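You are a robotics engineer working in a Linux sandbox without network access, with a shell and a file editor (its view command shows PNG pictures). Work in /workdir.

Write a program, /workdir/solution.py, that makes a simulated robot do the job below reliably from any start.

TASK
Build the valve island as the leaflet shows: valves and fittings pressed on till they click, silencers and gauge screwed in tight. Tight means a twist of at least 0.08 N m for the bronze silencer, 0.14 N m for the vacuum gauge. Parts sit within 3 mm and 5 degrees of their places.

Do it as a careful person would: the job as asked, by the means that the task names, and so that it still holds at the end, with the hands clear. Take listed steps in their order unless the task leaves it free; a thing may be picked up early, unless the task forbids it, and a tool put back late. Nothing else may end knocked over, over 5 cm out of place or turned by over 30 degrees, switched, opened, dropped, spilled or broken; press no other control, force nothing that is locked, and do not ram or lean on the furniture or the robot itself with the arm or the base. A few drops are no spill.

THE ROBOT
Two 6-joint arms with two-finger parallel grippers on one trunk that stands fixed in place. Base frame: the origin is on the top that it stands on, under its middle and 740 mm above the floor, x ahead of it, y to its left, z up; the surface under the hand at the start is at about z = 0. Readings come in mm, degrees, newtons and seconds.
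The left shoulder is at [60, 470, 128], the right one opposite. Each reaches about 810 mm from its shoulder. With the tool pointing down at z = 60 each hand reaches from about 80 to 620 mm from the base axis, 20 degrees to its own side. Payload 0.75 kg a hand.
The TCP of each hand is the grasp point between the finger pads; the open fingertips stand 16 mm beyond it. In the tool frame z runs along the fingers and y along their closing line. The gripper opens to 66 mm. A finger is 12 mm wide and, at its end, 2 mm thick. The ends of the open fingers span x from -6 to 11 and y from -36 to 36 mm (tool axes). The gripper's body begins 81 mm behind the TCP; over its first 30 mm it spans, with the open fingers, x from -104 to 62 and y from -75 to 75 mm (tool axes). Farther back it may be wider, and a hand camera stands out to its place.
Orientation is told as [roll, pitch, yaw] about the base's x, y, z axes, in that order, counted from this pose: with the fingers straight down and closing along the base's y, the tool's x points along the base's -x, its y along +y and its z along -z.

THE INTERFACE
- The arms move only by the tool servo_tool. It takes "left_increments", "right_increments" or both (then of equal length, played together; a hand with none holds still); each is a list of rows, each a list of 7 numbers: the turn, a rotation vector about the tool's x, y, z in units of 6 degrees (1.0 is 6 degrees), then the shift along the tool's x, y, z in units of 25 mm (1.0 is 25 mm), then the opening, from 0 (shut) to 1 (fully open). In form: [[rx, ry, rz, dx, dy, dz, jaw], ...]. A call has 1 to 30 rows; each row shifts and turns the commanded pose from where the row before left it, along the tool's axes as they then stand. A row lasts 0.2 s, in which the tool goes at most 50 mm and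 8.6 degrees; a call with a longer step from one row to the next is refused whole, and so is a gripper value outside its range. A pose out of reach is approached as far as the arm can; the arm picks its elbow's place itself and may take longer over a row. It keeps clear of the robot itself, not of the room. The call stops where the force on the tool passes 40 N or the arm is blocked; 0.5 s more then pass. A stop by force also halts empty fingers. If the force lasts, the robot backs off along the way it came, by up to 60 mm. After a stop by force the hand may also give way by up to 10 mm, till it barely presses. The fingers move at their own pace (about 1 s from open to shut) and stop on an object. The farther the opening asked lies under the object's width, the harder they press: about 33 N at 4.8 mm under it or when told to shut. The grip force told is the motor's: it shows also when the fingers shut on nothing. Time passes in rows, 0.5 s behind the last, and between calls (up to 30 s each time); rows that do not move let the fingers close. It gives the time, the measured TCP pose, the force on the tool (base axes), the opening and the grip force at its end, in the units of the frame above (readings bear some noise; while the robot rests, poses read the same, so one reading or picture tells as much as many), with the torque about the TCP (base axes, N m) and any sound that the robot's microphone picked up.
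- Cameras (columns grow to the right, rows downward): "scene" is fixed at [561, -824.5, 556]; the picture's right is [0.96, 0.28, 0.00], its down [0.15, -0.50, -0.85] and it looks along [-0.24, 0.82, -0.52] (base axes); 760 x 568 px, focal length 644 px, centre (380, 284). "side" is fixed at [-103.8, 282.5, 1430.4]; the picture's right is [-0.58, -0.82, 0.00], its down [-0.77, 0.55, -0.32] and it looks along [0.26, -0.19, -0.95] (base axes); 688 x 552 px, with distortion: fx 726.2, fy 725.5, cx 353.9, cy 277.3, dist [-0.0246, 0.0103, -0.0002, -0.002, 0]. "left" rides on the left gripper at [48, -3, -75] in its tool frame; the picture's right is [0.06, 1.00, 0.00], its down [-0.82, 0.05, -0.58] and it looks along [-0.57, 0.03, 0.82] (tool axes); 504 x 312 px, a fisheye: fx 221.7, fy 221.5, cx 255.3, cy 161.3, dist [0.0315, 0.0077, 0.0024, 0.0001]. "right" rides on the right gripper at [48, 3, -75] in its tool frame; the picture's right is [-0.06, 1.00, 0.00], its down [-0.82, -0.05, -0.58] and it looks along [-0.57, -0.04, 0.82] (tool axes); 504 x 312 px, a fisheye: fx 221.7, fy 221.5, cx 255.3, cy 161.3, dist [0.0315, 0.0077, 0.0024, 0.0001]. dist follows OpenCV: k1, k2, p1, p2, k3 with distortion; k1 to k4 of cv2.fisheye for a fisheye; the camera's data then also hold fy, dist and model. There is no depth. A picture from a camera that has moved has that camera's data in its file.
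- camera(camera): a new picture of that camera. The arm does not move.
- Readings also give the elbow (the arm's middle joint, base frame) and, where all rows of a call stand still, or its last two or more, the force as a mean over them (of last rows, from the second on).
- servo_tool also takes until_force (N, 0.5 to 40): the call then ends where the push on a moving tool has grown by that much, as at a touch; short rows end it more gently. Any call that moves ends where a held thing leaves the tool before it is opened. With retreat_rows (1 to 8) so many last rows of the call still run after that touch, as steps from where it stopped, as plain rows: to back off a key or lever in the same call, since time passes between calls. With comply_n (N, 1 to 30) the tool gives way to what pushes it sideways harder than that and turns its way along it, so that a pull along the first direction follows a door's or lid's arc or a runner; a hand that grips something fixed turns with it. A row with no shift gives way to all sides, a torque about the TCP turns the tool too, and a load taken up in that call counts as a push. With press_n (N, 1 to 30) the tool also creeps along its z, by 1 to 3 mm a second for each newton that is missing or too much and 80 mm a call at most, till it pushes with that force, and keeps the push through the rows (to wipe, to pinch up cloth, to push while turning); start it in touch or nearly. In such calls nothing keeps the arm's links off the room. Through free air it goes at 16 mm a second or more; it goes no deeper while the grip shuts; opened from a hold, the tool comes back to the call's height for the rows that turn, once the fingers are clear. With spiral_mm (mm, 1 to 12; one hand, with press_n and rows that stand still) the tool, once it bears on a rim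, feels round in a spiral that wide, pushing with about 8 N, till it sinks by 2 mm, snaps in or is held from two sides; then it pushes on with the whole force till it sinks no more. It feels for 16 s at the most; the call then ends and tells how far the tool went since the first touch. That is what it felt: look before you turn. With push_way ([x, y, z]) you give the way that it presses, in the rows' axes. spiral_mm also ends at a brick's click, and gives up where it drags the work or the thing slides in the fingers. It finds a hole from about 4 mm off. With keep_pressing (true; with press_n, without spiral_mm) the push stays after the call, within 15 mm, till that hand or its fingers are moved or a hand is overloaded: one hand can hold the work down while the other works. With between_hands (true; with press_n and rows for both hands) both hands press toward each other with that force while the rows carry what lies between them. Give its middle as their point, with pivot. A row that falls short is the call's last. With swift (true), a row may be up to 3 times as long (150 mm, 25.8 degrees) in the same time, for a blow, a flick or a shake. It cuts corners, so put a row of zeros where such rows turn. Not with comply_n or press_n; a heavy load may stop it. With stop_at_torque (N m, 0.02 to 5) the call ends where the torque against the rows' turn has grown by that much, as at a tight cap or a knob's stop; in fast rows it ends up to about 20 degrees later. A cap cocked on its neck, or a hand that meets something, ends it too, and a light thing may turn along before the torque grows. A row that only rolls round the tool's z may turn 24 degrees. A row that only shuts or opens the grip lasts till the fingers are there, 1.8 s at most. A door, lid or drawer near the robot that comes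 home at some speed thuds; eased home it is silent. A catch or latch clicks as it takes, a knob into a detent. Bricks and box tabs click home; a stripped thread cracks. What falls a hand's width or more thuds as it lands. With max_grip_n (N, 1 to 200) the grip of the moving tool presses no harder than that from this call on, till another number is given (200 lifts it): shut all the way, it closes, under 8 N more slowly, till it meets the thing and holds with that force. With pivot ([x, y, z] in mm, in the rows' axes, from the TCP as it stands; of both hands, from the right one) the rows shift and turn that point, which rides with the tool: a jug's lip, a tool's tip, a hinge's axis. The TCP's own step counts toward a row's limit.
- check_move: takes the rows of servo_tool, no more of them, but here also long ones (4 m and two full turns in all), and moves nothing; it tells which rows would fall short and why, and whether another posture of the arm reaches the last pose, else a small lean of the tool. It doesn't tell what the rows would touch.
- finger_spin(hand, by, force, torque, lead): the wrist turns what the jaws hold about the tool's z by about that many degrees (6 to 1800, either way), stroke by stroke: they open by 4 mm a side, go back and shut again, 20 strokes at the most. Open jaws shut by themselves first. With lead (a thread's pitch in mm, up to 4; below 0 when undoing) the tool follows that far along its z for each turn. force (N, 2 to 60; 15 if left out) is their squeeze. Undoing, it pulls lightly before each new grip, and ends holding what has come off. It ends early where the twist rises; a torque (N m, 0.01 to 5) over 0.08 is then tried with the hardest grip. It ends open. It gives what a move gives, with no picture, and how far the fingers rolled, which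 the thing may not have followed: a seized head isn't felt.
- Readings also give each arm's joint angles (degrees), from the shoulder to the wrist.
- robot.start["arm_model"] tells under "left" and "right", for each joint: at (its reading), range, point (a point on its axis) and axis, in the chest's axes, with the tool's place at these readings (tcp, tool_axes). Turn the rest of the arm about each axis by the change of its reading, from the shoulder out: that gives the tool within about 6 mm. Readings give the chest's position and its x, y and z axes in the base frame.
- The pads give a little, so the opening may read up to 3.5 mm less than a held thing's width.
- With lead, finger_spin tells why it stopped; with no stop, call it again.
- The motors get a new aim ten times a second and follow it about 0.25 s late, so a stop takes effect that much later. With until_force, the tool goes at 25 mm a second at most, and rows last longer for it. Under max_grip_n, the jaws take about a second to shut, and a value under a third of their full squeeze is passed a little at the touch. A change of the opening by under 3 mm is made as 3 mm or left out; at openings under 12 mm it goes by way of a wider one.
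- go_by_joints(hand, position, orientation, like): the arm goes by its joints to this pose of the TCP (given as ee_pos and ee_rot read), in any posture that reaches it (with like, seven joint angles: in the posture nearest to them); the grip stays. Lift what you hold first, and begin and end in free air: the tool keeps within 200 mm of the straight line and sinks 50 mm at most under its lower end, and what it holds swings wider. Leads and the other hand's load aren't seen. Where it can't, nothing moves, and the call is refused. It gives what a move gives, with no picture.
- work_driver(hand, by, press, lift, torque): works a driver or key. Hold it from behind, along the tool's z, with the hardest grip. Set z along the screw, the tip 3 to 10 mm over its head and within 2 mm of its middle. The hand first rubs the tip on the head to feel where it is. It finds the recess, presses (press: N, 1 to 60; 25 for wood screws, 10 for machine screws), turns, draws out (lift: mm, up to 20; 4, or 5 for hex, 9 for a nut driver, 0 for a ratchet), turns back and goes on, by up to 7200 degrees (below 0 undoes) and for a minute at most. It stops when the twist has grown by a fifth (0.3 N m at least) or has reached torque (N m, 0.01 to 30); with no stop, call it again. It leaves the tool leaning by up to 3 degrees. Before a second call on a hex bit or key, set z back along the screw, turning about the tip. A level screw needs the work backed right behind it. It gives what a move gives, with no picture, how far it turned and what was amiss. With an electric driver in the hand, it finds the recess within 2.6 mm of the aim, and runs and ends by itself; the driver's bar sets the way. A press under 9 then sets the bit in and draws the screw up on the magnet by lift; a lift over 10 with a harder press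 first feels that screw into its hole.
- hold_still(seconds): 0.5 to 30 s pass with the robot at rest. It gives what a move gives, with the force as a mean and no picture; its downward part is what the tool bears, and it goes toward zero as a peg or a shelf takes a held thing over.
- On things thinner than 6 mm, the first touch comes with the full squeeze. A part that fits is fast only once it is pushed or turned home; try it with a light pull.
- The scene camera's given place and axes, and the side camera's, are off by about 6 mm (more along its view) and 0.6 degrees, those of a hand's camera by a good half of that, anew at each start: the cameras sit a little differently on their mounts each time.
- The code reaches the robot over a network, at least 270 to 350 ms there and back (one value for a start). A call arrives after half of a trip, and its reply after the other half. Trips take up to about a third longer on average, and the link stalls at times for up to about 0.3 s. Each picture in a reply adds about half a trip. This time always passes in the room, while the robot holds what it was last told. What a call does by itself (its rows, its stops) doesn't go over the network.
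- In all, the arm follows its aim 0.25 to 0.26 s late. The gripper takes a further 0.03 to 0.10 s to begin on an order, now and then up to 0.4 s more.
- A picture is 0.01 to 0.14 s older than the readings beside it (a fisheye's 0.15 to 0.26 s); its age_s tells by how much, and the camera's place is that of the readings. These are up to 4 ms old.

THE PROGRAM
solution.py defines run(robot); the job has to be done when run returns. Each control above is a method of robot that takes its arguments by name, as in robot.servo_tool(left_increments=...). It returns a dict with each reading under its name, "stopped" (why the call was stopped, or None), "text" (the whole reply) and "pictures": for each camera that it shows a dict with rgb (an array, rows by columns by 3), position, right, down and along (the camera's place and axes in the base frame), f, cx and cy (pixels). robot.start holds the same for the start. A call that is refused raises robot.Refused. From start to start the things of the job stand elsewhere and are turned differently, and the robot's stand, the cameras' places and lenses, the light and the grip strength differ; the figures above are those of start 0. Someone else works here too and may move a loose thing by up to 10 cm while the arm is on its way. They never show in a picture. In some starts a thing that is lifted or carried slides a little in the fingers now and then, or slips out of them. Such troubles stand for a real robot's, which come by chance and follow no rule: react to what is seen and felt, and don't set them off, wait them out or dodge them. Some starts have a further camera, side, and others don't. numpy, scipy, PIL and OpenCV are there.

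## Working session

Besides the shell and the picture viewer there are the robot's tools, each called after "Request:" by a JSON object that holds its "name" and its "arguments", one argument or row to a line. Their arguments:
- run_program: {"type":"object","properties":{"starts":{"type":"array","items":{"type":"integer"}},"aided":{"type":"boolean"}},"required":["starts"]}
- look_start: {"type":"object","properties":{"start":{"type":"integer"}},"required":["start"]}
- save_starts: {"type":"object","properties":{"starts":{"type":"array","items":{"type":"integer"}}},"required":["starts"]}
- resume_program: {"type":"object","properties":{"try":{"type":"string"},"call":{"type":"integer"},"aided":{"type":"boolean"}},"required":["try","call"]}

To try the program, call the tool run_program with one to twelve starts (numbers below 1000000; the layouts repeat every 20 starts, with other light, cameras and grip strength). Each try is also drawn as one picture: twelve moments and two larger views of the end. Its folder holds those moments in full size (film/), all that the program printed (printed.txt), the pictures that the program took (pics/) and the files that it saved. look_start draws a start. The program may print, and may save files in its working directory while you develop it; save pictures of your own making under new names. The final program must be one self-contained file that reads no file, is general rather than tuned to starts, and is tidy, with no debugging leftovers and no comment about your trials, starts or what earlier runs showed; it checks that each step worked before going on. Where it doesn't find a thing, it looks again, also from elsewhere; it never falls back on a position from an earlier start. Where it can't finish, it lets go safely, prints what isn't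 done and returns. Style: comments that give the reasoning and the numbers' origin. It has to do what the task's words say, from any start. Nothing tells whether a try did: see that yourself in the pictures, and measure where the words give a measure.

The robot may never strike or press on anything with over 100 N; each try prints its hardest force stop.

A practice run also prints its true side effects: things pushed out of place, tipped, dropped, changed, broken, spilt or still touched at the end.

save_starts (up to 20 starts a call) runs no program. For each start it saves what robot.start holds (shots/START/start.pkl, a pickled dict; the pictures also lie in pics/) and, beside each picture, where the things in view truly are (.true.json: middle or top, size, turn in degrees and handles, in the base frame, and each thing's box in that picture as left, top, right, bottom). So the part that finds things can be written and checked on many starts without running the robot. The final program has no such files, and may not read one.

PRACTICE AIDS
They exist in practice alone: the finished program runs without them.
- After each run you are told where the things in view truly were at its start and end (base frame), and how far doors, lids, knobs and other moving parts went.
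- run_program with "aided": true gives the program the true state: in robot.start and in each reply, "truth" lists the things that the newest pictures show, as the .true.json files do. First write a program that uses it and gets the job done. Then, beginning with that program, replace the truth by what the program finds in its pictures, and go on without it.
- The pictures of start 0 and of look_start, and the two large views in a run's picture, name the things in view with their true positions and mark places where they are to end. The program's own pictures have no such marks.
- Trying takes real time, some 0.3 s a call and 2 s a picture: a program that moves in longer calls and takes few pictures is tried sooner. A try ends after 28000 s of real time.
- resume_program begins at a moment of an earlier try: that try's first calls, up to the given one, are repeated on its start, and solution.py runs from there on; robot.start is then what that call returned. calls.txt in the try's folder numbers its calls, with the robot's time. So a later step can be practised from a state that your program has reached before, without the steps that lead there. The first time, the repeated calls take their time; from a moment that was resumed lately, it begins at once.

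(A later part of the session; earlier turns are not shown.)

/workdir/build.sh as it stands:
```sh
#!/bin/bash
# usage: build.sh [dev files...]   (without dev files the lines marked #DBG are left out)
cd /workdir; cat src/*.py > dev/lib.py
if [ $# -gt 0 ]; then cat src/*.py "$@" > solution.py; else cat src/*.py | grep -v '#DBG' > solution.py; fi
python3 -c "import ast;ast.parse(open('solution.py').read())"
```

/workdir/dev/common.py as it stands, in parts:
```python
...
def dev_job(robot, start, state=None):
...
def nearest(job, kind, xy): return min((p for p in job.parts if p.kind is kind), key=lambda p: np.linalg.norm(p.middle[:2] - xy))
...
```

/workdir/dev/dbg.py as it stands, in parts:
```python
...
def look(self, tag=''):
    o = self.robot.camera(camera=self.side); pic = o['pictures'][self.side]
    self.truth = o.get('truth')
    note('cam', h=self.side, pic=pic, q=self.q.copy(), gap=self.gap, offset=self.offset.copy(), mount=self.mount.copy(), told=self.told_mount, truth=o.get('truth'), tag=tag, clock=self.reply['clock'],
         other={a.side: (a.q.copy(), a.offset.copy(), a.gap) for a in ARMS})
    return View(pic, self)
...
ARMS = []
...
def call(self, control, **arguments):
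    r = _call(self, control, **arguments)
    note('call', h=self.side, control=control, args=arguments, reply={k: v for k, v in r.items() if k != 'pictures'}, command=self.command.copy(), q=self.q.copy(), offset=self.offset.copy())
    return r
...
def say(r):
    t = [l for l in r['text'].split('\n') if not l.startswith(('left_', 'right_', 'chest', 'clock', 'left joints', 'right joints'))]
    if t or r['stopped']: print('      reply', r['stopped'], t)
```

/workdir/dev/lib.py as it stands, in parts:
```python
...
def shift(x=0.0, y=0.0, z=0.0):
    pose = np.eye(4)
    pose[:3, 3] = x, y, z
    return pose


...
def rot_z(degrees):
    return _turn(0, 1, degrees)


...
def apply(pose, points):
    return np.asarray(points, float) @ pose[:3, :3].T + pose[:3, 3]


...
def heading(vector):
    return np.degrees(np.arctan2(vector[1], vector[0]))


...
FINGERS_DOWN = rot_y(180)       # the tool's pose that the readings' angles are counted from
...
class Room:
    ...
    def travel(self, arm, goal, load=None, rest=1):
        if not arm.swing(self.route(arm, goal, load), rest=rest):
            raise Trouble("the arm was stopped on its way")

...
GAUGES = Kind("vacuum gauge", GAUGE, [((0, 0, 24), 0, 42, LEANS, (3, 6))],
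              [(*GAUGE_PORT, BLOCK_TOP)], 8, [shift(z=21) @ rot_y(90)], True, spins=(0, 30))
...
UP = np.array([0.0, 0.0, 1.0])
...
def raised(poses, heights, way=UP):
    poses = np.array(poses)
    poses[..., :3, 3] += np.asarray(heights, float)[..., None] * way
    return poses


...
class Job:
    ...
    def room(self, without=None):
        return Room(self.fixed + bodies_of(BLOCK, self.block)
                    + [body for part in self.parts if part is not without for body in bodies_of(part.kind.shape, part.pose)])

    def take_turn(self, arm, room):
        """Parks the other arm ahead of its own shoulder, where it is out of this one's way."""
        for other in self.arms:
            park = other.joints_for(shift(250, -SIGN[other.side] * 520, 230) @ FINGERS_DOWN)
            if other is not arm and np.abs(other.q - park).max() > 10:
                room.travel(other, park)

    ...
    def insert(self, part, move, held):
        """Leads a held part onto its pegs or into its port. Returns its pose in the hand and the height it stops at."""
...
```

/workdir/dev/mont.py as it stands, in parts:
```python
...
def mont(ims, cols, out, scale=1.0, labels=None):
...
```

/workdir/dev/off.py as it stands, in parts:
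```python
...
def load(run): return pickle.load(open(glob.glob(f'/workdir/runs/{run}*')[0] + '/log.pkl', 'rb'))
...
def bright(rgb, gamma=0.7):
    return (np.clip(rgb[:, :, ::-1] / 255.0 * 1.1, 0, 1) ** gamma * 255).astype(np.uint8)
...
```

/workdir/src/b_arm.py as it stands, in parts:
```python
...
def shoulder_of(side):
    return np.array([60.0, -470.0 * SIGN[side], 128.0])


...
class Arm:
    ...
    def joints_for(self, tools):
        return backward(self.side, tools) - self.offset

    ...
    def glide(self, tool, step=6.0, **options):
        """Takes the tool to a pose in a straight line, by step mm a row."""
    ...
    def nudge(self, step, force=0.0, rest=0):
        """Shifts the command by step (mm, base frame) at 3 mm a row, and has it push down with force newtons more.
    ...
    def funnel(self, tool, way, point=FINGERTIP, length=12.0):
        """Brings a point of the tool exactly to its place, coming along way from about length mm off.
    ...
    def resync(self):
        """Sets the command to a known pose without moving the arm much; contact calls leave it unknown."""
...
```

```bash
cd /workdir && cat src/h_plan.py src/i_job.py dev/dbg.py dev/common.py dev/e5.py dev/off.py tmp/recal.py
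```

```text
# ---------------------------------------------------------------- choosing grips

UP = np.array([0.0, 0.0, 1.0])
AZIMUTHS = np.array([rot_z(angle) for angle in range(0, 360, 15)])


def raised(poses, heights, way=UP):
    poses = np.array(poses)
    poses[..., :3, 3] += np.asarray(heights, float)[..., None] * way
    return poses


def way_out(tools):
    """The steepest way up on which the open fingers slide past what lies between them."""
    closing = tools[..., :3, 1]
    return unit(UP - closing * closing[..., 2:])


def hover_height(room, tools, gap, load=None, least=25):
    """How far above each pose the hand is free to swing."""
    return np.maximum(least, -room.spare(tools, gap, Room.HOVER, load))


def rate_grips(arm, kind, pose, room, least=25):
    """What each of a kind's grips costs with the part at pose (inf where it can't be had), its tool pose and grade.

    A round part can be gripped from any side, and the best side is taken.
    """
    tools = pose @ (AZIMUTHS if kind.is_round else AZIMUTHS[:1])[:, None] @ kind.grips
    lean = np.degrees(np.arccos(np.clip(-tools[..., 2, 2], -1, 1)))
    tilt = np.degrees(np.arcsin(np.clip(np.abs(tools[..., 2, 1]), 0, 1)))       # of the closing line
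    q = arm.joints_for(tools)
    usable = (lean < 62) & (tilt < 40) & within_range(q)
    grades = np.zeros(usable.shape, int)
    for width in set(kind.widths):
        these = usable & (kind.widths == width)
        grades[these] = room.grade(tools[these], width)
        these &= grades > 0
        hover = raised(tools[these], hover_height(room, tools[these], opening(width, 3), least=least) + 5)
        grades[these] *= within_range(arm.joints_for(hover))
    # Beside tight room, what costs is a tool that leans far, a stretched or folded arm, and joints near their limits.
    cost = (np.array([np.inf, 6, 2, 0])[grades] + (lean / 45) ** 4 + (lean / 45) ** 2 + (tilt / 12) ** 2
            + np.maximum(50 - q[..., 2], 0) / 8 + np.maximum(q[..., 2] - 135, 0) / 6 + np.maximum(q[..., 4] - 112, 0) / 8
            + np.maximum(30 - q[..., 4], 0) / 8 + (q[..., 3] / 80) ** 2 + (q[..., 5] / 160) ** 4
            + 0.15 * (kind.depths.max() - kind.depths))
    cost[grades == 0] = np.inf
    side, index = cost.argmin(0), np.arange(len(kind.grips))
    return cost[side, index], tools[side, index], grades[side, index]


class Move:
    """One pick and place. grip is the tool's pose in the part's frame; goal is the part's pose at the end."""

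    def __init__(self, arm, width, grip, pick_grade, goal, put_grade):
        self.arm, self.width, self.grip, self.goal = arm, width, grip, goal
        self.pick_gap, self.put_gap = opening(width, pick_grade), opening(width, put_grade)


def plan_moves(arms, kind, pose, seat, room, spots):
    """The cheapest chain of moves from pose to seat, by way of rests on the bench's free spots.

    Returns its cost, its first move and whether that one ends on the seat.
    """
    def node(pose, lift=0.0, least=25):
        rated = [rate_grips(arm, kind, raised(pose, lift), room, least) for arm in arms]
        return pose, lift, *(np.concatenate(column) for column in zip(*rated))

    # A seal is let go just above its place, since the fingertips reach below it.
    lift = 3.0 * (kind is SEALS)
    twins = [twin for twin in kind.twins if twin[2, 2] > 0]
    nodes = [node(kind.tidy(pose))] + [node(seat @ twin, lift, kind.travel + 18) for twin in twins]
    ends = 1 + np.arange(len(twins))
    regrip = 5.0        # what a further move costs
    if min((nodes[0][2] + nodes[end][2]).min() for end in ends) > regrip + 2:
        nodes += [node(kind.tidy(shift(*spot) @ rot_z(yaw) @ rest), lift / 2) for spot in spots for rest in kind.rests
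                  for yaw in range(0, 360, 30)]
    costs = np.array([entry[2] for entry in nodes])
    hops = np.array([(cost + costs).min(1) for cost in costs]) + regrip
    np.fill_diagonal(hops, np.inf)
    hops[:, 0] = np.inf
    to_go = np.where(np.isin(np.arange(len(nodes)), ends), 0, np.inf)
    for _ in range(3):
        to_go = np.minimum(to_go, (hops + to_go).min(1))
    following = (hops[0] + to_go).argmin()
    if not np.isfinite(to_go[0]):
        return np.inf, None, False
    index = (costs[0] + costs[following]).argmin()
    (_, _, _, picks, pick_grades), (_, lift, _, puts, put_grades) = nodes[0], nodes[following]
    grip = inverse(pose) @ picks[index]
    move = Move(arms[index // len(kind.grips)], kind.widths[index % len(kind.grips)], grip, pick_grades[index],
                raised(puts[index], -lift) @ inverse(grip), put_grades[index])
    return to_go[0], move, following in ends


# ---------------------------------------------------------------- the job

class Part:
    def __init__(self, kind, pose):
        self.kind, self.pose = kind, pose
        self.views = []         # close pictures of it as it lies now
        self.seat = None        # the number of the seat that it is on

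    @property
    def middle(self):
        return apply(self.pose, self.kind.middle)


def bodies_of(shape, pose):
    return [apply(pose, solid.corners) for solid in shape.solids if not solid.flat]


def aligned(kind, tool, held, goal):
    """The tool pose nearest to tool that brings a part, held at this pose in the tool's frame, to goal."""
    if kind.is_round:
        pose = tool @ held
        turn = Rotation.align_vectors([goal[:3, 2]], [pose[:3, 2]])[0].as_matrix()
        goal = make_pose(turn @ pose[:3, :3], goal[:3, 3])
    return goal @ inverse(held)


class Job:
    def __init__(self, robot):
        self.robot = robot
        self.arms = [Arm(robot, "left"), Arm(robot, "right")]
        self.parts, self.fixed, self.block = [], [], None

    def room(self, without=None):
        return Room(self.fixed + bodies_of(BLOCK, self.block)
                    + [body for part in self.parts if part is not without for body in bodies_of(part.kind.shape, part.pose)])

    def take_turn(self, arm, room):
        """Parks the other arm ahead of its own shoulder, where it is out of this one's way."""
        for other in self.arms:
            park = other.joints_for(shift(250, -SIGN[other.side] * 520, 230) @ FINGERS_DOWN)
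            if other is not arm and np.abs(other.q - park).max() > 10:
                room.travel(other, park)

    def look_at(self, target, count, distances=(105, 140), arm=None, taken=()):
        """Pictures of a point from several sides."""
        room = self.room()
        for arm in [arm] if arm else sorted(self.arms, key=lambda arm: np.linalg.norm(target - shoulder_of(arm.side))):
            stops, views = room.viewpoints(arm, target, count, distances, taken), []
            if stops:
                self.take_turn(arm, room)
                arm.jaw = 1.0
                for q in stops:
                    room.travel(arm, q)
                    views.append(arm.look())
                return views
        raise Trouble("a place can't be seen")

    def examine(self, part):
        """Measures a part's pose in close pictures."""
        kind, about = part.kind, shift(*part.kind.middle)
        views = self.look_at(part.middle, 3)
        pose, share, _ = fit_edges(views, kind.shape, part.pose, (3, 3, 3, 6, 6, 12), about=about)
        if share < 0.6:
            pose, share = max((pose, share), search(kind, part.middle, views, 6)[:2], key=lambda fit: fit[1])
        print("    examine", kind.name, round(share, 2), apply(pose, kind.middle), pose[2, :3])  #DBG
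        if share < 0.5:
            raise Trouble("a %s is not where it was" % kind.name)
        part.pose, part.views = pose, views

    def in_hand(self, arm, part, held, view):
        """The part's pose in the tool's frame. Between the fingers it can slide and swivel, but hardly move across."""
        about = inverse(held) @ shift(*FINGERTIP)
        pose, share = track(part.kind, view.tool @ held, [view], (1.5, 0.4, 1.5, 1.5, 5, 1.5), about)
        print("    in hand", round(share, 2), to_vector(inverse(view.tool @ held @ about) @ pose @ about), arm.gap)  #DBG
        if share < 0.35:
            raise Trouble("the %s is not seen in the hand" % part.kind.name)
        return inverse(view.tool) @ pose

    def pick(self, part, move):
        """Takes a part up, and returns its pose in the tool's frame."""
        arm, kind, room = move.arm, part.kind, self.room()
        tool = part.pose @ move.grip
        way, height = way_out(tool), hover_height(room, tool, move.pick_gap)[0]
        self.take_turn(arm, room)
        arm.jaw = move.pick_gap / FULL_GAP
        room.travel(arm, arm.joints_for(raised(tool, height + 5, way)))
        view = arm.look()
        _, share, _ = fit_edges([view], kind.shape, part.pose, (1, 1, 1, 2, 2, 2), (4, 3, 2, 1.5), shift(*kind.middle))
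        if share < 0.35:
            raise Trouble("a %s has been moved" % kind.name)
        before = part.pose  #DBG
        part.pose = fit_edges(part.views + [view], kind.shape, part.pose, (1, 1, 1, 2, 2, 2), (3, 2), shift(*kind.middle))[0]
        print("    hover", round(share, 2), to_vector(inverse(before) @ part.pose))  #DBG
        tool = part.pose @ move.grip
        entry = max(4, -room.spare(tool, move.pick_gap, (6, 1, 6, 3))[0])
        arm.funnel(raised(tool, entry, way), -way)
        arm.nudge(apply(tool, FINGERTIP) - apply(arm.tool, FINGERTIP) + 0.5 * way)
        print("    down", apply(arm.tool, FINGERTIP) - apply(tool, FINGERTIP), apply(arm.tool, FINGERTIP), arm.force)  #DBG
        arm.set_gap(0, rows=3, max_grip_n=12 if kind is SEALS else 200)
        print("    shut", arm.gap, arm.reply[arm.side + "_grip_force"], apply(arm.tool, FINGERTIP) - apply(tool, FINGERTIP))  #DBG
        held, part.views = inverse(move.grip), []
        rest = self.room(without=part)
        arm.glide(raised(tool, hover_height(rest, tool, move.width, apply(held, kind.skin))[0], way), rest=1)
        return self.in_hand(arm, part, held, arm.look())

    def carry(self, part, move, held, least):
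        """Carries a held part to hover over its goal. Returns the tool's pose at the goal and the height over it."""
        arm, room, load = move.arm, self.room(without=part), apply(held, part.kind.skin)
        tool = aligned(part.kind, move.goal @ move.grip, held, move.goal)
        height = hover_height(room, tool, move.width, load, least)[0]
        room.travel(arm, arm.joints_for(raised(tool, height)), load)
        return tool, height

    def let_go(self, part, move, held):
        arm = move.arm
        part.pose = arm.tool @ held
        arm.set_gap(move.put_gap, rows=2)
        tool = arm.tool
        arm.glide(raised(tool, hover_height(self.room(), tool, move.put_gap)[0], way_out(tool)), rest=1)

    def set_down(self, part, move, held):
        """Lays a held part on the bench."""
        arm = move.arm
        tool, height = self.carry(part, move, held, 15)
        held = self.in_hand(arm, part, held, arm.look())
        tool = aligned(part.kind, tool, held, move.goal)
        tool = raised(tool, -apply(tool @ held, part.kind.corners)[:, 2].min())
        arm.glide(raised(tool, 6))
        arm.nudge(raised(tool, -1)[:3, 3] - arm.tool[:3, 3], rest=1)
        print("    set", apply(arm.tool @ held, part.kind.corners)[:, 2].min(), arm.force)  #DBG
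        self.let_go(part, move, held)

    def insert(self, part, move, held):
        """Leads a held part onto its pegs or into its port. Returns its pose in the hand and the height it stops at."""
        arm, kind = move.arm, part.kind
        tool, height = self.carry(part, move, held, kind.travel + 18)
        entry = kind.travel + 1.5
        lead = held[:3, 3] - held[:3, 2] * (kind.travel if kind.is_round else 0)       # the part's end that goes first
        view = arm.look()
        held = self.in_hand(arm, part, held, view)
        about = inverse(self.block) @ move.goal
        block, share, _ = fit_edges([view], BLOCK, self.block, (0.7, 0.7, 0.3, 0.15, 0.15, 0.15), (4, 3, 2, 1.5), about,
                                    [(kind.shape, view.tool @ held)]
                                    + [(other.kind.shape, other.pose) for other in self.parts if other.seat is not None])
        print("    block", round(share, 2), to_vector(inverse(move.goal) @ block @ about))  #DBG
        goal = block @ about
        tool = aligned(kind, tool, held, goal)
        arm.funnel(raised(tool, entry), -UP, lead)
        for height in (kind.travel - 4, 3.0, 0.0)[:2 if kind is SEALS else 3]:
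            arm.nudge(-UP * (entry - height))
            entry = height
            print("    insert", height, apply(inverse(goal), (arm.tool @ held)[:3, 3]), arm.force, arm.reply[arm.side + "_torque"]); say(arm.reply)  #DBG
        return held, goal


# ---- development only
import pickle, time
np.set_printoptions(suppress=True, linewidth=170, precision=2)
LOG = []
def note(kind, **k): LOG.append(dict(kind=kind, **k))
def save():
    pickle.dump(LOG, open('log.pkl', 'wb'))
_look = Arm.look
def look(self, tag=''):
    o = self.robot.camera(camera=self.side); pic = o['pictures'][self.side]
    self.truth = o.get('truth')
    note('cam', h=self.side, pic=pic, q=self.q.copy(), gap=self.gap, offset=self.offset.copy(), mount=self.mount.copy(), told=self.told_mount, truth=o.get('truth'), tag=tag, clock=self.reply['clock'],
         other={a.side: (a.q.copy(), a.offset.copy(), a.gap) for a in ARMS})
    return View(pic, self)
Arm.look = look
ARMS = []
def truth_of(things, name): return [t for t in things if t['name'] == name]
def aided_block(robot):
    m = truth_of(robot.start['truth'], 'manifold block')[0]
    return shift(*m['centre'][:2]) @ rot_z(m['yaw'])
_call = Arm.call
def call(self, control, **arguments):
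    r = _call(self, control, **arguments)
    note('call', h=self.side, control=control, args=arguments, reply={k: v for k, v in r.items() if k != 'pictures'}, command=self.command.copy(), q=self.q.copy(), offset=self.offset.copy())
    return r
Arm.call = call
def say(r):
    t = [l for l in r['text'].split('\n') if not l.startswith(('left_', 'right_', 'chest', 'clock', 'left joints', 'right joints'))]
    if t or r['stopped']: print('      reply', r['stopped'], t)
CAL = {}
FIX = {0: dict(trays=((377.8, 348.2, -90.16), (375.3, -275.1, -90)), leaf=(540, -165, 265), tote=-432)}
def dev_fixed(f):
    x, y0, y1 = f['leaf']
    b = [slabs((0, x - 5, 760, y0 - 5, y1 + 5), (300, x + 180, 760, y0 - 5, y1 + 5)), slabs((0, 720, 800, -990, 990), (900, 720, 800, -990, 990)),
         slabs((0, -100, 90, -60, 60), (900, -100, 90, -60, 60)), slabs((0, 215, 520, -990, f['tote']), (110, 215, 520, -990, f['tote']))]
    for s in (-470, 470): b += [slabs((0, -50, 170, s - 110, s + 110), (25, -50, 170, s - 110, s + 110)), slabs((0, -20, 140, s - 80, s + 80), (170, -20, 140, s - 80, s + 80))]
    for side, t in zip(('left', 'right'), f['trays']): b += bodies_of(TRAYS[side], shift(*t[:2]) @ rot_z(t[2]))
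    return b
K = {k.name: k for k in KINDS}
def dev_job(robot, start, state=None):
    job = Job(robot); ARMS[:] = job.arms
    c = CAL[start]; job.block = from_vector(np.array(c['block'])); job.fixed = dev_fixed(FIX[start])
    for a in job.arms:
        a.offset, a.mount = np.array(c[a.side][0]), from_vector(np.array(c[a.side][1])); a.resync()
        a.grey = np.array({'left': [-0.04, 0.02, 4.69, 0], 'right': [-0.11, 0.05, 4.72, 0]}[a.side])
    for t in THINGS:
        k = K[t[0]]; job.parts.append(Part(k, shift(*np.add(t[1], [5.7, -1, 0.5])) @ rot_z(t[2]) @ rot_y(t[3]) @ shift(*-k.middle)))
    return job
def nearest(job, kind, xy): return min((p for p in job.parts if p.kind is kind), key=lambda p: np.linalg.norm(p.middle[:2] - xy))
def run(robot):
    try: run2(robot)
    except Exception:
        import traceback; print(traceback.format_exc())
    finally: save(); print(' ' * 3000)
THINGS = [('valve seal', [430.0, 433.0, 18.0], -90.0, 0), ('valve seal', [430.0, 377.0, 18.0], -90.0, 0), ('valve seal', [430.0, 321.0, 18.0], -90.0, 0), ('valve seal', [430.0, 265.0, 18.0], -90.0, 0), ('solenoid valve', [386.0, -184.0, 19.0], 108.0, 90), ('push-in fitting', [524.0, 449.0, 8.0], -91.0, 90), ('solenoid valve', [509.0, -233.0, 18.0], 0.0, 85), ('push-in fitting', [483.0, 252.0, 16.0], 174.0, 90), ('solenoid valve', [255.0, -334.0, 19.0], 99.0, 90), ('push-in fitting', [486.0, 345.0, 16.0], -112.0, 90), ('solenoid valve', [216.0, -250.0, 15.0], 180.0, 99), ('push-in fitting', [258.0, 304.0, 16.0], -142.0, 90), ('bronze silencer', [240.0, -172.0, 18.0], 76.0, 91), ('bronze silencer', [304.0, -169.0, 18.0], 170.0, 91), ('vacuum gauge', [532.0, -374.0, 21.0], 90.0, 90)]
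def bring(job, part, n):
    kind = part.kind
    for hop in range(3):
        job.examine(part)
        cost, move, last = plan_moves(job.arms, kind, part.pose, job.block @ kind.seats[n], job.room(without=part), [(220, 0)])
        a, b = part.pose @ move.grip, move.goal @ move.grip
        print('  plan', kind.name, round(cost, 1), last, move.arm.side, move.width, move.pick_gap, move.put_gap, np.degrees(np.arccos(np.clip([-a[2, 2], -b[2, 2]], -1, 1))), move.arm.joints_for(a), move.arm.joints_for(b), move.arm.reply['clock'])
        held = job.pick(part, move)
        if last:
            part.seat = None; held, goal = job.insert(part, move, held); return move, held, goal
        job.set_down(part, move, held)
def pressing(job, part, move, held, goal):
    arm = move.arm; c0 = arm.command.copy(); ok = True
    for k in range(10):
        if 'snap' in arm.reply['text']: break
        ok = arm.nudge(0 * UP, 3, rest=1); print('   press', 3 * k + 3, ok, apply(inverse(goal), (arm.tool @ held)[:3, 3]), arm.force, arm.reply[arm.side + '_torque']); say(arm.reply)
        if not ok: break
    if ok: arm.play([arm.q - arm.trail(arm.q, 0 * arm.q)], 1); arm.way *= 0
    else: arm.resync()
    held = job.in_hand(arm, part, held, arm.look())
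    job.let_go(part, move, held)
def check(job, part, n):
    part.seat = n; part.pose = job.block @ part.kind.seats[n]
    try: job.examine(part)
    except Trouble as e: print(e)
    print('  RESULT', part.kind.name, to_vector(inverse(job.block @ part.kind.seats[n]) @ part.pose), len([e for e in LOG]))
def run2(robot):
    job = dev_job(robot, 0)
    p = nearest(job, FITTINGS, (258, 304)); move, held, goal = bring(job, p, 0); pressing(job, p, move, held, goal); check(job, p, 0)
    p = nearest(job, FITTINGS, (483, 252)); move, held, goal = bring(job, p, 2); pressing(job, p, move, held, goal); check(job, p, 2)
    p = nearest(job, SILENCERS, (304, -169)); move, held, goal = bring(job, p, 1); job.let_go(p, move, held); check(job, p, 1)
    p = nearest(job, GAUGES, (304, -169)); move, held, goal = bring(job, p, 0); job.let_go(p, move, held); check(job, p, 0)
# offline helpers: rebuild Views from logs
import sys; sys.path.insert(0,'/workdir/dev')
import pickle, numpy as np, cv2, time, glob, json
from lib import *
from mont import mont
np.set_printoptions(suppress=True, linewidth=170, precision=2)
class FakeArm:
    def __init__(s, side, told, offset=None, mount=None):
        s.side, s.told_mount = side, told
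        s.offset = np.zeros(6) if offset is None else offset
        s.mount = s.finger_mount = told if mount is None else mount
    @property
    def tool(s): return forward(s.side, s.q + s.offset)
def load(run): return pickle.load(open(glob.glob(f'/workdir/runs/{run}*')[0] + '/log.pkl', 'rb'))
def view_of(e, arm=None):
    a = arm or FakeArm(e['h'], e['told'], e['offset'], e['mount'])
    a.q, a.gap = e['q'], e['gap']
    v = View(e['pic'], a); v.entry = e
    return v
def bright(rgb, gamma=0.7):
    return (np.clip(rgb[:, :, ::-1] / 255.0 * 1.1, 0, 1) ** gamma * 255).astype(np.uint8)
def draw(v, items, scale=3, box=None, gamma=0.7, dots=True):
    im = cv2.resize(bright(v.rgb, gamma), None, fx=scale, fy=scale, interpolation=cv2.INTER_CUBIC)
    allp = []
    for k, (shape, pose) in enumerate(items):
        _, px, _, _ = v.outline(shape, pose)
        allp.append(px)
        if dots:
            for p in px: cv2.circle(im, tuple(np.int32(((p + 0.5) * scale - 0.5) * 16)), 12, [(0, 255, 0), (0, 0, 255), (255, 0, 255)][k % 3], -1, cv2.LINE_AA, 4)
    if box:
        c = v.project(items[0][1][:3, 3]) if not len(allp[0]) else (allp[0].min(0) + allp[0].max(0)) / 2
        im = cv2.getRectSubPix(im, (int(box * scale),) * 2, tuple(float(round(x)) for x in c * scale))
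    return im
import sys; sys.path.insert(0,'dev')
from off import *
exec('CAL={}\n'+open('dev/cal.py').read()); lines=[]
for st,c in zip((0,12,4,9),list(CAL.values())):
    E=[e for e in load(f'007_start{st}') if e['kind']=='cam' and e['tag']=='cal']; block=from_vector(np.array(c['block'])); arms=[]; sight=[]
    for h in('left','right'):
        es=[e for e in E if e['h']==h]; a=FakeArm(h,es[0]['told']); V=[view_of(e,a) for e in es]; a.finger_mount=find_mount(V); a.offset,a.mount=np.array(c[h][0]),from_vector(np.array(c[h][1])); arms.append(a)
        for v in V:
            v.update(); p,sh,cov=fit_edges([v],BLOCK,block,(10,10,10,5,5,5),(5,4,3,2,2,1.5))
            if sh>.5: sight.append((v,inverse(v.camera)@p,cov))
    block,m=calibrate(arms,sight,block); r4=lambda v:[round(float(x),3) for x in v]
    print(st,len(sight),m.mean(),to_vector(block),[t['centre'] for t in E[0]['truth'] if t['name']=='manifold block'])
    lines.append('CAL[%d] = %r'%(st,dict(block=r4(to_vector(block)),**{a.side:(r4(a.offset),r4(to_vector(a.mount))) for a in arms})))
open('dev/cal2.py','w').write('\n'.join(lines)+'\n')
```

View /workdir/start0/pics/000_scene.png

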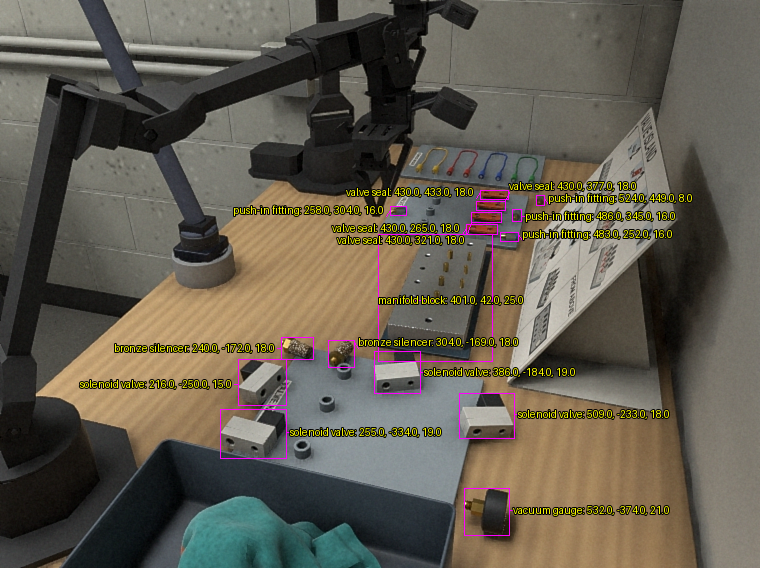

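```bash
cd /workdir && cat runs/010*/printed.txt | cut -c1-220 | grep -v '^ *$' | grep -v funnel | sed -n 1,140p; ls runs/010*/pics | wc -l; cat dev/mont.py
```

```text
    examine push-in fitting 0.67 [265.75 303.73  16.76] [-0.74  0.67 -0.02]
  plan push-in fitting 10.5 True left 16 28 28 [41.19 50.  ] [  13.52   13.83  125.37   34.18   74.58 -150.09] [ 64.88  51.81  55.26 -37.68 107.42 -54.37] 17.7
    hover 0.82 [ 0.45  0.01  0.12 -1.31  0.84 -0.04]
    down [0.82 1.24 0.35] [267.63 306.44  13.72] [ 1.5 -0.8  0.8]
    shut 14.3 32.7 [ 0.36  1.1  -0.65]
    in hand 0.82 [-1.05 -0.01  0.39 -0.25  0.21 -0.25] 14.3
    in hand 0.88 [ 0.07  0.02  0.12 -0.06 -0.39 -0.07] 14.3
    block 0.79 [ 0.21 -0.19 -0.04 -0.04  0.06 -0.04]
    insert 6 [-0.26  0.44  5.75] [ 2.6 -1.6  1.2] [0.09, -0.01, 0.02]
    insert 3.0 [-0.01  0.29  1.51] [0.6 0.8 0.6] [0.07, -0.02, 0.03]
    insert 0.0 [-0.03  0.21  1.1 ] [-0.3  0.   4.4] [0.1, 0.03, 0.06]
   press 3 True [-0.16 -0.03  1.2 ] [-0.5 -1.3  7.5] [0.07, 0.04, 0.04]
   press 6 True [ 0.05 -0.2   1.16] [-2.5  2.3 10.6] [-0.03, -0.01, -0.06]
   press 9 True [ 0.12 -0.15  0.97] [ 0.9 -0.9 12.5] [0.09, -0.07, -0.05]
   press 12 True [ 0.08 -0.2   0.42] [-0.4 -2.7 19.2] [0.16, -0.08, 0.06]
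   press 15 True [ 0.17 -0.33 -0.16] [ 0.8 -5.6 20.9] [0.2, -0.03, 0.09]
   press 18 True [ 0.28 -0.42 -0.27] [-0.4 -0.4 22.4] [0.17, -0.08, 0.02]
   press 21 True [ 0.25 -0.12 -1.22] [ 0.3 -2.9 25.9] [0.18, -0.11, 0.02]
      reply None ['heard: snap']
    in hand 0.83 [ 0.64 -0.03 -0.25  0.11 -0.2   0.2 ] 14.6
    examine push-in fitting 0.76 [368.62 105.94  41.09] [ 0. -0.  1.]
  RESULT push-in fitting [-0.45  0.4   0.34 -0.1  -0.09 -5.33] 48
    examine push-in fitting 0.68 [489.45 253.36  15.81] [-0.82 -0.57 -0.02]
  plan push-in fitting 15.3 False left 16 28 28 [ 9.03 10.  ] [28.16 28.32 89.23 -6.1  58.23 42.51] [72.4  32.08 84.39 -7.03 58.8  44.26] 93.2
    hover 0.58 [-0.07  0.05 -0.01  0.16  0.08  0.1 ]
    down [-0.63 -1.26  0.67] [493.55 253.23  12.49] [ 1.6 -1.1  1.6]
    shut 14.6 33.0 [-0.29 -0.21 -0.37]
    in hand 0.72 [-0.43  0.01 -0.43 -0.03  0.55 -0.07] 14.6
    in hand 0.61 [-0.04  0.03  0.3  -0.    0.34  0.02] 14.6
    set 0.0746567664706399 [0.  0.  5.7]
    examine push-in fitting 0.73 [227.79  -2.07   8.43] [-0.79 -0.62 -0.  ]
  plan push-in fitting 10.2 True right 16 28 28 [40.13 50.  ] [  53.86   38.47   82.09   44.51   72.15 -112.26] [ 73.4   48.31  61.87 -50.94  76.3  -73.68] 142.7
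    hover 0.83 [-0.28 -0.01 -0.09  0.06 -0.5   0.36]
    down [2.   1.67 3.98] [231.29  -1.01   9.63] [0.7 0.8 1.1]
    shut 14.6 33.0 [1.26 1.85 2.73]
    in hand 0.68 [ 2.08 -0.02  1.14 -0.13  1.84 -0.12] 14.6
    in hand 0.85 [-0.31 -0.04  0.7  -0.21 -2.29 -0.18] 14.6
    block 0.82 [-0.12 -0.1   0.16  0.03 -0.02  0.01]
    insert 6 [-1.17  1.35 10.02] [-3.2 -4.   3.4] [-0.1, 0.06, -0.11]
    insert 3.0 [-1.25  1.5   9.92] [-2.7 -2.   6.2] [-0.17, 0.0, -0.15]
    insert 0.0 [-1.12  1.49  9.88] [-5.7 -6.   8.3] [-0.21, 0.01, -0.1]
   press 3 True [-0.65  1.99  9.86] [-5.7 -6.9 13. ] [-0.16, -0.08, -0.03]
   press 6 True [-0.63  2.    9.79] [-3.6 -4.1 16. ] [-0.28, -0.1, -0.23]
   press 9 True [-0.37  2.    9.49] [-4.7 -7.4 16.7] [-0.2, -0.14, -0.14]
   press 12 True [0.77 1.87 8.15] [-4.9 -7.8 17.6] [-0.15, -0.11, -0.09]
   press 15 True [0.79 0.84 0.26] [-3.1 -2.1 17.1] [-0.13, -0.25, -0.1]
   press 18 True [ 0.59  0.26 -0.78] [-2.4 -2.1 20.2] [-0.07, -0.29, -0.11]
      reply None ['heard: snap']
    in hand 0.94 [ 0.59  0.02 -0.82  0.25 -2.06  0.27] 14.6
    examine push-in fitting 0.71 [371.25  18.07  41.18] [-0.01 -0.    1.  ]
  RESULT push-in fitting [-0.59 -0.48  0.43 -0.01  0.32  2.25] 117
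    examine bronze silencer 0.74 [ 309.42 -171.27   18.38] [-0.46  0.89 -0.01]
  plan bronze silencer 9.7 True left 19 31 31 [40.5 50. ] [ 60.69  54.45  49.65  34.45  49.57 -57.97] [ 28.32  45.26  65.21  36.24 108.09  41.84] 217.9
    hover 0.39 [-0.04 -0.06  0.04 -0.25  0.07 -0.36]
    down [ 0.67 -1.58  2.15] [ 311.14 -166.84   16.68] [ 1.5 -1.9  1. ]
    shut 18.6 33.0 [ 0.39 -1.62 -0.19]
    in hand 0.62 [ 0.61 -0.15  0.06 -0.28  0.69  0.08] 18.6
      track wide 0.59 0.71 21.45519470666136
    in hand 0.71 [  4.07   0.95   9.91   5.72  21.25 -14.82] 18.6
    block 0.8 [-0.74  0.4  -0.28 -0.06  0.19 -0.03]
    insert 4 [-0.92  0.09  4.57] [ 1.8 -0.3  0.8] [0.0, 0.06, -0.05]
    insert 3.0 [-0.76  0.2   3.83] [ 0.5 -0.7  1.6] [0.0, 0.09, 0.06]
    insert 0.0 [-0.95  0.62  0.17] [ 1.2 -0.1  0.7] [0.02, 0.08, -0.03]
    examine bronze silencer 0.65 [358.87 158.01  45.55] [ 0.55  0.83 -0.02]
  RESULT bronze silencer [  2.65  -0.56  10.89  89.01 -25.16  27.32] 154
    examine vacuum gauge 0.72 [ 537.93 -375.2    19.03] [-0.67 -0.75 -0.  ]
  plan vacuum gauge 15.2 False right 42 54 54 [10.28 10.  ] [ 9.73 43.2  62.34  3.4  86.19 12.33] [64.13 39.23 69.22 10.89 77.66 64.42] 305.8
    hover 0.66 [ 0.04 -0.07  0.02 -0.18  0.06 -0.54]
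    down [-1.1   0.27  1.33] [ 546.67 -375.04   14.36] [1.1 1.4 2.5]
    shut 40.2 33.1 [-1.22  0.13  0.03]
    in hand 0.73 [-1.19 -0.04  0.54 -0.1   2.1  -0.04] 40.2
    in hand 0.68 [-0.04 -0.02  0.01 -0.17 -0.21  0.19] 40.2
    set 2.654838809257896 [ 0.1 -1.1  1.1]
    examine vacuum gauge 0.67 [238.2    4.89  20.94] [-0.66 -0.75 -0.02]
  plan vacuum gauge 10.5 True left 42 54 54 [41.39 50.  ] [  54.46   53.71   51.21   34.51  102.32 -129.35] [  68.79   48.43   59.26  -51.71   55.76 -100.31] 359.4
    hover 0.89 [-0.02  0.18  0.01 -0.12 -0.26  1.13]
    down [ 1.26 -0.58  1.67] [246.39   4.62  17.75] [ 1.1 -1.3  1.9]
    shut 40.2 32.2 [1.04 0.11 0.16]
    in hand 0.92 [-0.34  0.05  0.71 -0.03 -0.09 -0.18] 40.2
    in hand 0.94 [ 0.22 -0.09  0.1   0.28  0.56  0.52] 40.2
    block 0.83 [-0.44 -1.04 -0.09 -0.02 -0.05  0.06]
    insert 4 [-0.23 -0.12  4.18] [-0.1  2.5  0.4] [0.06, 0.01, 0.08]
    insert 3.0 [-0.51  0.04  3.47] [-2.3  2.6  4.4] [0.03, 0.28, 0.04]
    insert 0.0 [-0.25  0.09  3.32] [-2.9  4.7  6.7] [0.08, 0.27, 0.1]
    examine vacuum gauge 0.76 [411.58 -81.69  51.48] [ 0.   -0.02  1.  ]
  RESULT vacuum gauge [ 0.8  -0.41  3.38 -1.   -0.26  0.32] 216
108
import cv2, numpy as np, sys
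def mont(ims, cols, out, scale=1.0, labels=None):
    ims=[cv2.resize(i,None,fx=scale,fy=scale,interpolation=cv2.INTER_CUBIC if scale>1 else cv2.INTER_AREA) if scale!=1 else i.copy() for i in ims]
    h=max(i.shape[0] for i in ims); w=max(i.shape[1] for i in ims)
    rows=(len(ims)+cols-1)//cols
    M=np.zeros((rows*h,cols*w,3),np.uint8)
    for k,i in enumerate(ims):
        if i.ndim==2: i=cv2.cvtColor(i,cv2.COLOR_GRAY2BGR)
        if labels: cv2.putText(i,str(labels[k]),(4,16),cv2.FONT_HERSHEY_SIMPLEX,0.55,(0,255,255),1,cv2.LINE_AA)
        M[k//cols*h:k//cols*h+i.shape[0],k%cols*w:k%cols*w+i.shape[1]]=i
    cv2.imwrite(out,M)
```

```bash
cd /workdir && cat > tmp/s1.py <<'EOF'
import sys; sys.path.insert(0,'dev')
from off import *
L=load('010_start0'); C=[(i,e) for i,e in enumerate(L) if e['kind']=='cam']
sel=[(i,e) for i,e in C if 117<=i<154]
print([(i,e['h'],e['clock'],round(e['gap'],1)) for i,e in sel])
mont([bright(e['pic']['rgb']) for i,e in sel[:9]],3,'tmp/s1.png',1.2,[i for i,e in sel])
EOF
python3 tmp/s1.py
```

```text
[(119, 'right', 221.8, 65.6), (121, 'right', 225.5, 65.6), (123, 'right', 229.3, 65.6), (126, 'left', 242.1, 30.5), (135, 'left', 255.4, 18.6), (137, 'left', 261.9, 18.6), (149, 'left', 279.5, 65.6), (151, 'left', 283.7, 65.6), (153, 'left', 287.9, 65.6)]
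```

View /workdir/tmp/s1.png

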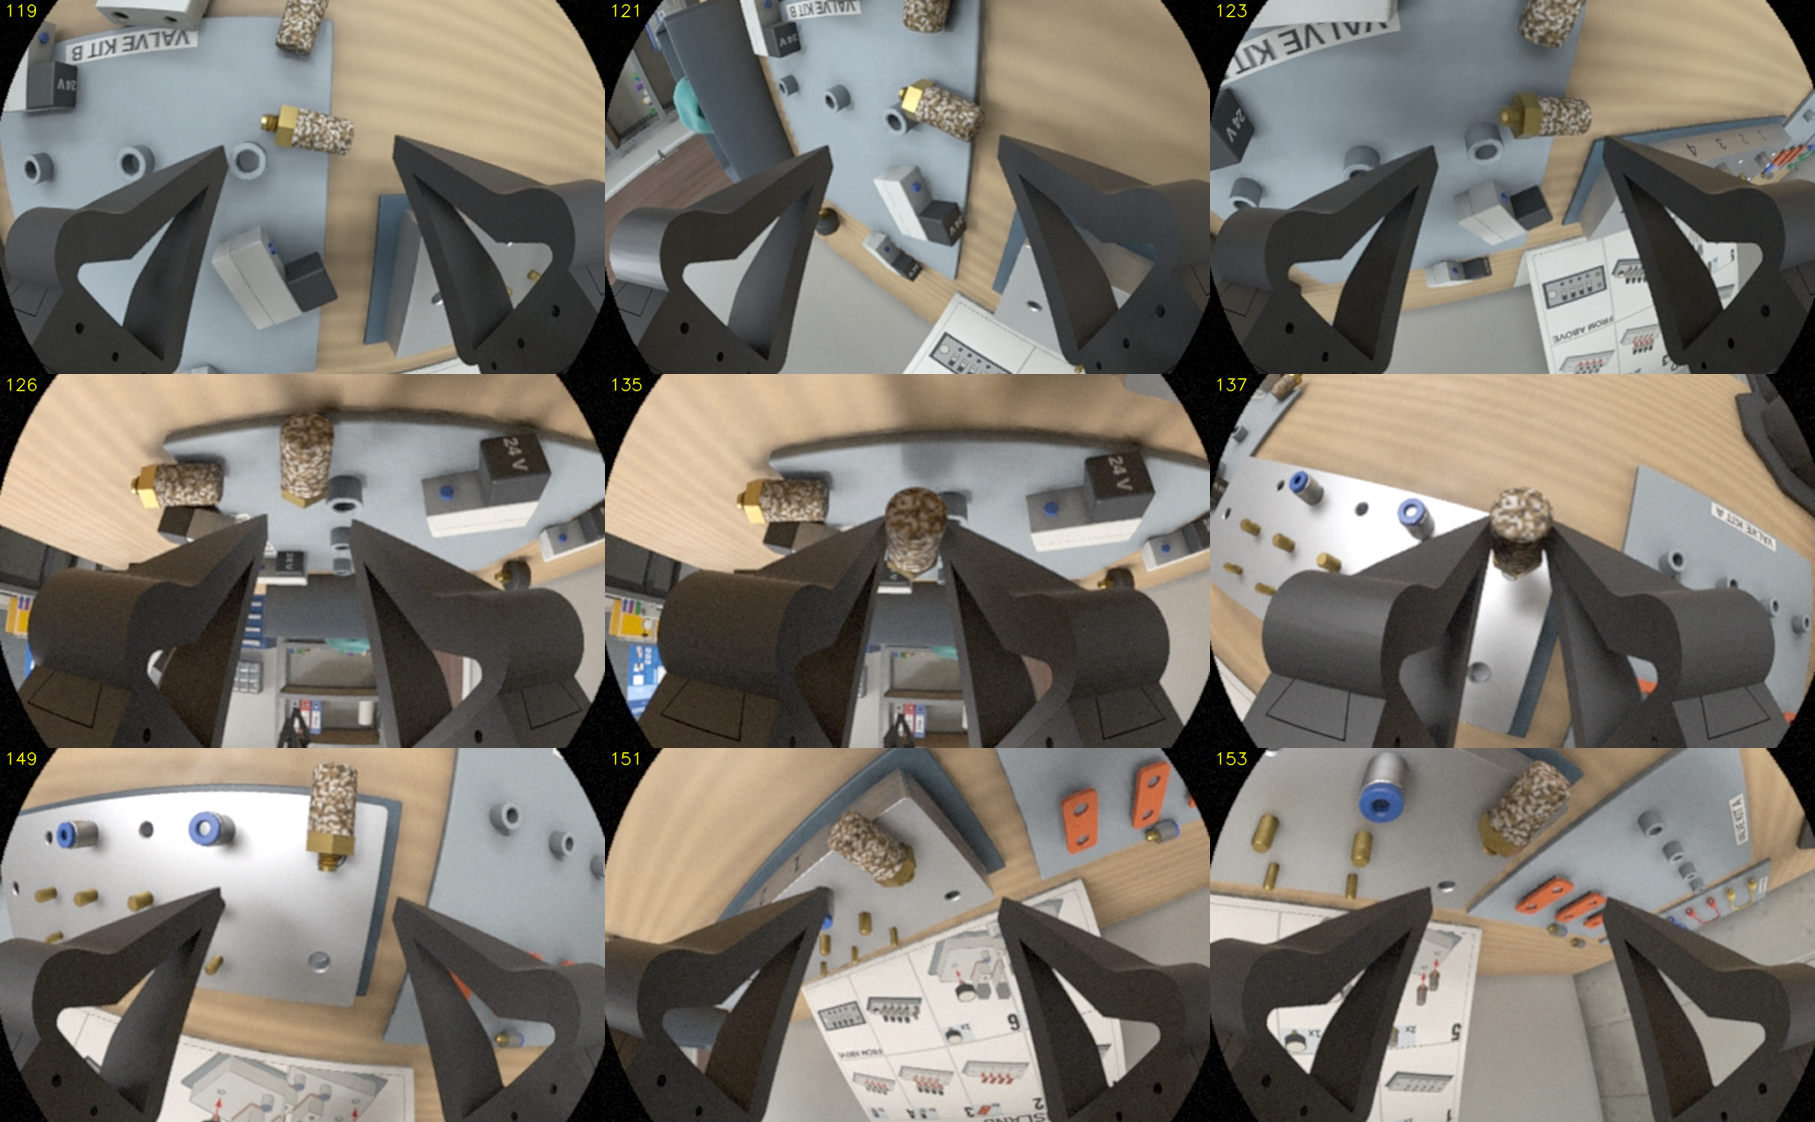

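```bash
cd /workdir && head -5 runs/010*/calls.txt | cut -c1-200; tail -14 runs/010*/calls.txt | cut -c1-200; cat dev/cal2.py | cut -c1-400; python3 - <<'EOF'
import pickle
s=pickle.load(open('/workdir/shots/0/start.pkl','rb'))
print(s.keys()); print(s['text'][:3000])
EOF
```

```text
1 0.9 s go_by_joints
2 2.0 s go_by_joints
3 6.6 s servo_tool
4 9.3 s servo_tool
5 9.6 s camera
203 394.8 s servo_tool
204 395.9 s servo_tool
205 397.1 s servo_tool
206 398.2 s servo_tool
207 399.4 s servo_tool
208 401.7 s servo_tool
209 404.0 s servo_tool
210 410.9 s servo_tool
211 415.6 s servo_tool
212 416.0 s camera
213 421.2 s servo_tool
214 421.6 s camera
215 426.1 s servo_tool
216 426.4 s camera
CAL[0] = {'block': [406.84, 40.956, 0.0, 0.0, 0.0, -87.704], 'left': ([0.633, 0.19, -0.243, -1.142, -2.293, 2.869], [47.344, -4.101, -71.778, -28.425, -26.292, 83.613]), 'right': ([0.419, 0.117, 0.086, -1.582, -1.812, -2.498], [47.211, 1.682, -75.402, -26.965, -28.527, 90.416])}
CAL[12] = {'block': [396.06, -57.339, 0.0, 0.0, 0.0, -83.107], 'left': ([0.612, 0.034, 0.012, -1.112, -1.298, 1.047], [53.462, -3.261, -74.926, -28.549, -26.264, 83.54]), 'right': ([0.836, 0.271, -0.499, -2.289, -0.089, -2.327], [43.096, 1.627, -71.015, -26.925, -28.74, 90.395])}
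CAL[4] = {'block': [400.427, -13.039, 0.0, -0.0, -0.0, -90.475], 'left': ([-0.791, 0.024, -0.208, 2.797, 0.953, -1.702], [44.676, -5.168, -70.599, -27.917, -26.247, 83.306]), 'right': ([0.617, 0.38, -0.192, -2.186, 1.144, -1.404], [48.172, 4.1, -76.169, -26.944, -28.541, 90.113])}
CAL[9] = {'block': [364.009, 100.501, 0.0, 0.0, 0.0, -88.025], 'left': ([-0.711, -0.133, -0.096, 1.069, 2.083, -3.06], [48.852, -2.989, -75.214, -27.933, -26.424, 83.391]), 'right': ([0.997, 0.087, 0.351, -2.036, -0.744, -1.247], [47.722, 2.662, -73.35, -26.8, -28.128, 90.537])}
dict_keys(['stopped', 'text', 'clock', 'left_ee_pos', 'left_ee_rot', 'left_contact_force', 'left_torque', 'left_finger_gap', 'left_grip_force', 'left_joint angles', 'left_elbow', 'right_ee_pos', 'right_ee_rot', 'right_contact_force', 'right_torque', 'right_finger_gap', 'right_grip_force', 'right_joint angles', 'right_elbow', 'chest position', 'chest axes', 'pictures', 'arm_model'])
clock: 0.0
left_ee_pos: [296.7, 193.9, 284.3]
left_ee_rot: [0.6, 0.5, -0.1]
left_contact_force: [0.0, 0.5, 0.4]
left_torque: [0.02, 0.02, -0.01]
left_finger_gap: 65.9
left_grip_force: 0.1
left_joint angles: [49.4, 2.4, 0.0, 76.3, 0.0, 102.1, 49.3]
left_elbow: [107.1, 415.0, 425.0]
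right_ee_pos: [343.0, -87.8, 222.7]
right_ee_rot: [-0.6, 0.5, 0.2]
right_contact_force: [0.1, -0.4, -0.1]
right_torque: [0.0, -0.01, 0.0]
right_finger_gap: 65.9
right_grip_force: 0.0
right_joint angles: [53.5, 25.3, 0.0, 55.3, 0.0, 100.2, 53.3]
right_elbow: [167.9, -324.0, 373.9]
chest position: [-0.1, -0.1, 128.1]
chest axes: [[1.0, 0.0, 0.0], [0.0, 1.0, 0.0], [0.0, 0.0, 1.0]]
```

```bash
cd /workdir && python3 - <<'EOF'
import re
s=open('dev/common.py').read()
s=s.replace("""    job = Job(robot); ARMS[:] = job.arms
""","""    pics = robot.start.setdefault('pictures', {})
    for h in ('left', 'right'):
        if h not in pics: pics[h] = robot.camera(camera=h)['pictures'][h]
    job = Job(robot); ARMS[:] = job.arms
""")
open('dev/common.py','w').write(s)
EOF
cat > dev/e7.py <<'EOF'
def tr(arm, name):
    v = arm.look(); return [(t.get('centre'), {k: t[k] for k in t if k not in ('centre', 'name', 'box', 'size')}) for t in (arm.truth or []) if t['name'] == name]
def run2(robot):
    job = dev_job(robot, 0)
    g = nearest(job, GAUGES, (0, 0)); g.pose = job.block @ GAUGES.seats[0] @ shift(z=3.3); g.seat = 0
    arm = job.arms[1]; room = job.room(); job.take_turn(arm, room)
    top = apply(g.pose, [0, 0, 34.0])
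    out = heading(top - shoulder_of('right'))
    tool = shift(*top) @ rot_z(out) @ FINGERS_DOWN @ shift(z=12 - 15.3)
    arm.jaw = 52 / 66
    room.travel(arm, arm.joints_for(raised(tool, 35)))
    print(tr(arm, 'vacuum gauge'))
    arm.funnel(raised(tool, 14), -UP, np.zeros(3))
    arm.nudge(tool[:3, 3] - arm.tool[:3, 3]); print('at', arm.tool[:3, 3] - tool[:3, 3], arm.q, arm.force)
    arm.look()
    for k in range(5):
        r = arm.call('finger_spin', hand='right', by=360, force=15, torque=0.25, lead=1.0); say(r)
        print('spin', k, r['clock'], arm.tool[:3, 3] - tool[:3, 3], arm.q, arm.force, arm.gap, r['right_torque'], [k for k in r if not k.startswith(('left', 'right'))])
        print(tr(arm, 'vacuum gauge'))
    arm.resync(); arm.glide(raised(tool, 40))
    print(tr(arm, 'vacuum gauge'))
EOF
./build.sh dev/dbg.py dev/common.py dev/cal2.py dev/e7.py
```

```text
(no output)
```

Request:
{"name": "resume_program", "arguments": {
  "try": "010_start0",
  "call": 216,
  "aided": true
}}

```text
start 0: the program ran to its end; ended at 576 s after 25 calls; force stops 0; side effects: none; picture: runs/011_start0/film.png
truly, at the start (base frame, mm): manifold block middle [401.0, 42.0, 25.0], turned -88.0 degrees; valve seal middle [430.0, 433.0, 18.0], turned -90.0 degrees; valve seal middle [430.0, 377.0, 18.0], turned -90.0 degrees; valve seal middle [430.0, 321.0, 18.0], turned -90.0 degrees; valve seal middle [430.0, 265.0, 18.0], turned -90.0 degrees; solenoid valve middle [386.0, -184.0, 19.0], turned 108.0 degrees; push-in fitting middle [524.0, 449.0, 8.0], turned -91.0 degrees; solenoid valve middle [509.0, -233.0, 18.0], turned 0.0 degrees; push-in fitting middle [483.0, 252.0, 16.0], turned 174.0 degrees; solenoid valve middle [255.0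, -334.0, 19.0], turned 99.0 degrees; push-in fitting middle [486.0, 345.0, 16.0], turned -112.0 degrees; solenoid valve middle [216.0, -250.0, 15.0], turned 180.0 degrees; push-in fitting middle [258.0, 304.0, 16.0], turned -142.0 degrees; bronze silencer middle [240.0, -172.0, 18.0], turned 76.0 degrees; bronze silencer middle [304.0, -169.0, 18.0], turned 170.0 degrees; vacuum gauge middle [532.0, -374.0, 21.0], turned 90.0 degrees
truly, at the end (base frame, mm): manifold block middle [401.0, 42.0, 25.0], turned -88.0 degrees; valve seal middle [430.0, 433.0, 18.0], turned -90.0 degrees; valve seal middle [430.0, 377.0, 18.0], turned -90.0 degrees; valve seal middle [430.0, 321.0, 18.0], turned -90.0 degrees; valve seal middle [430.0, 265.0, 18.0], turned -90.0 degrees; solenoid valve middle [386.0, -184.0, 19.0], turned 107.0 degrees; push-in fitting middle [524.0, 449.0, 8.0], turned -91.0 degrees; solenoid valve middle [509.0, -233.0, 18.0], turned 0.0 degrees; push-in fitting middle [366.0, 19.0, 41.0], turned 134.0 degrees; solenoid valve middle [255.0, -334.0, 19.0], turned 98.0 degrees; push-in fitting middle [483.0, 345.0, 16.0], turned 176.0 degrees; solenoid valve middle [216.0, -250.0, 15.0], turned 180.0 degrees; push-in fitting middle [362.0, 107.0, 41.0], turned -117.0 degrees; bronze silencer middle [240.0, -172.0, 18.0], turned 76.0 degrees; bronze silencer middle [352.0, 159.0, 45.0], turned -86.0 degrees; vacuum gauge middle [406.0, -80.0, 50.0], turned 8.0 degrees
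```

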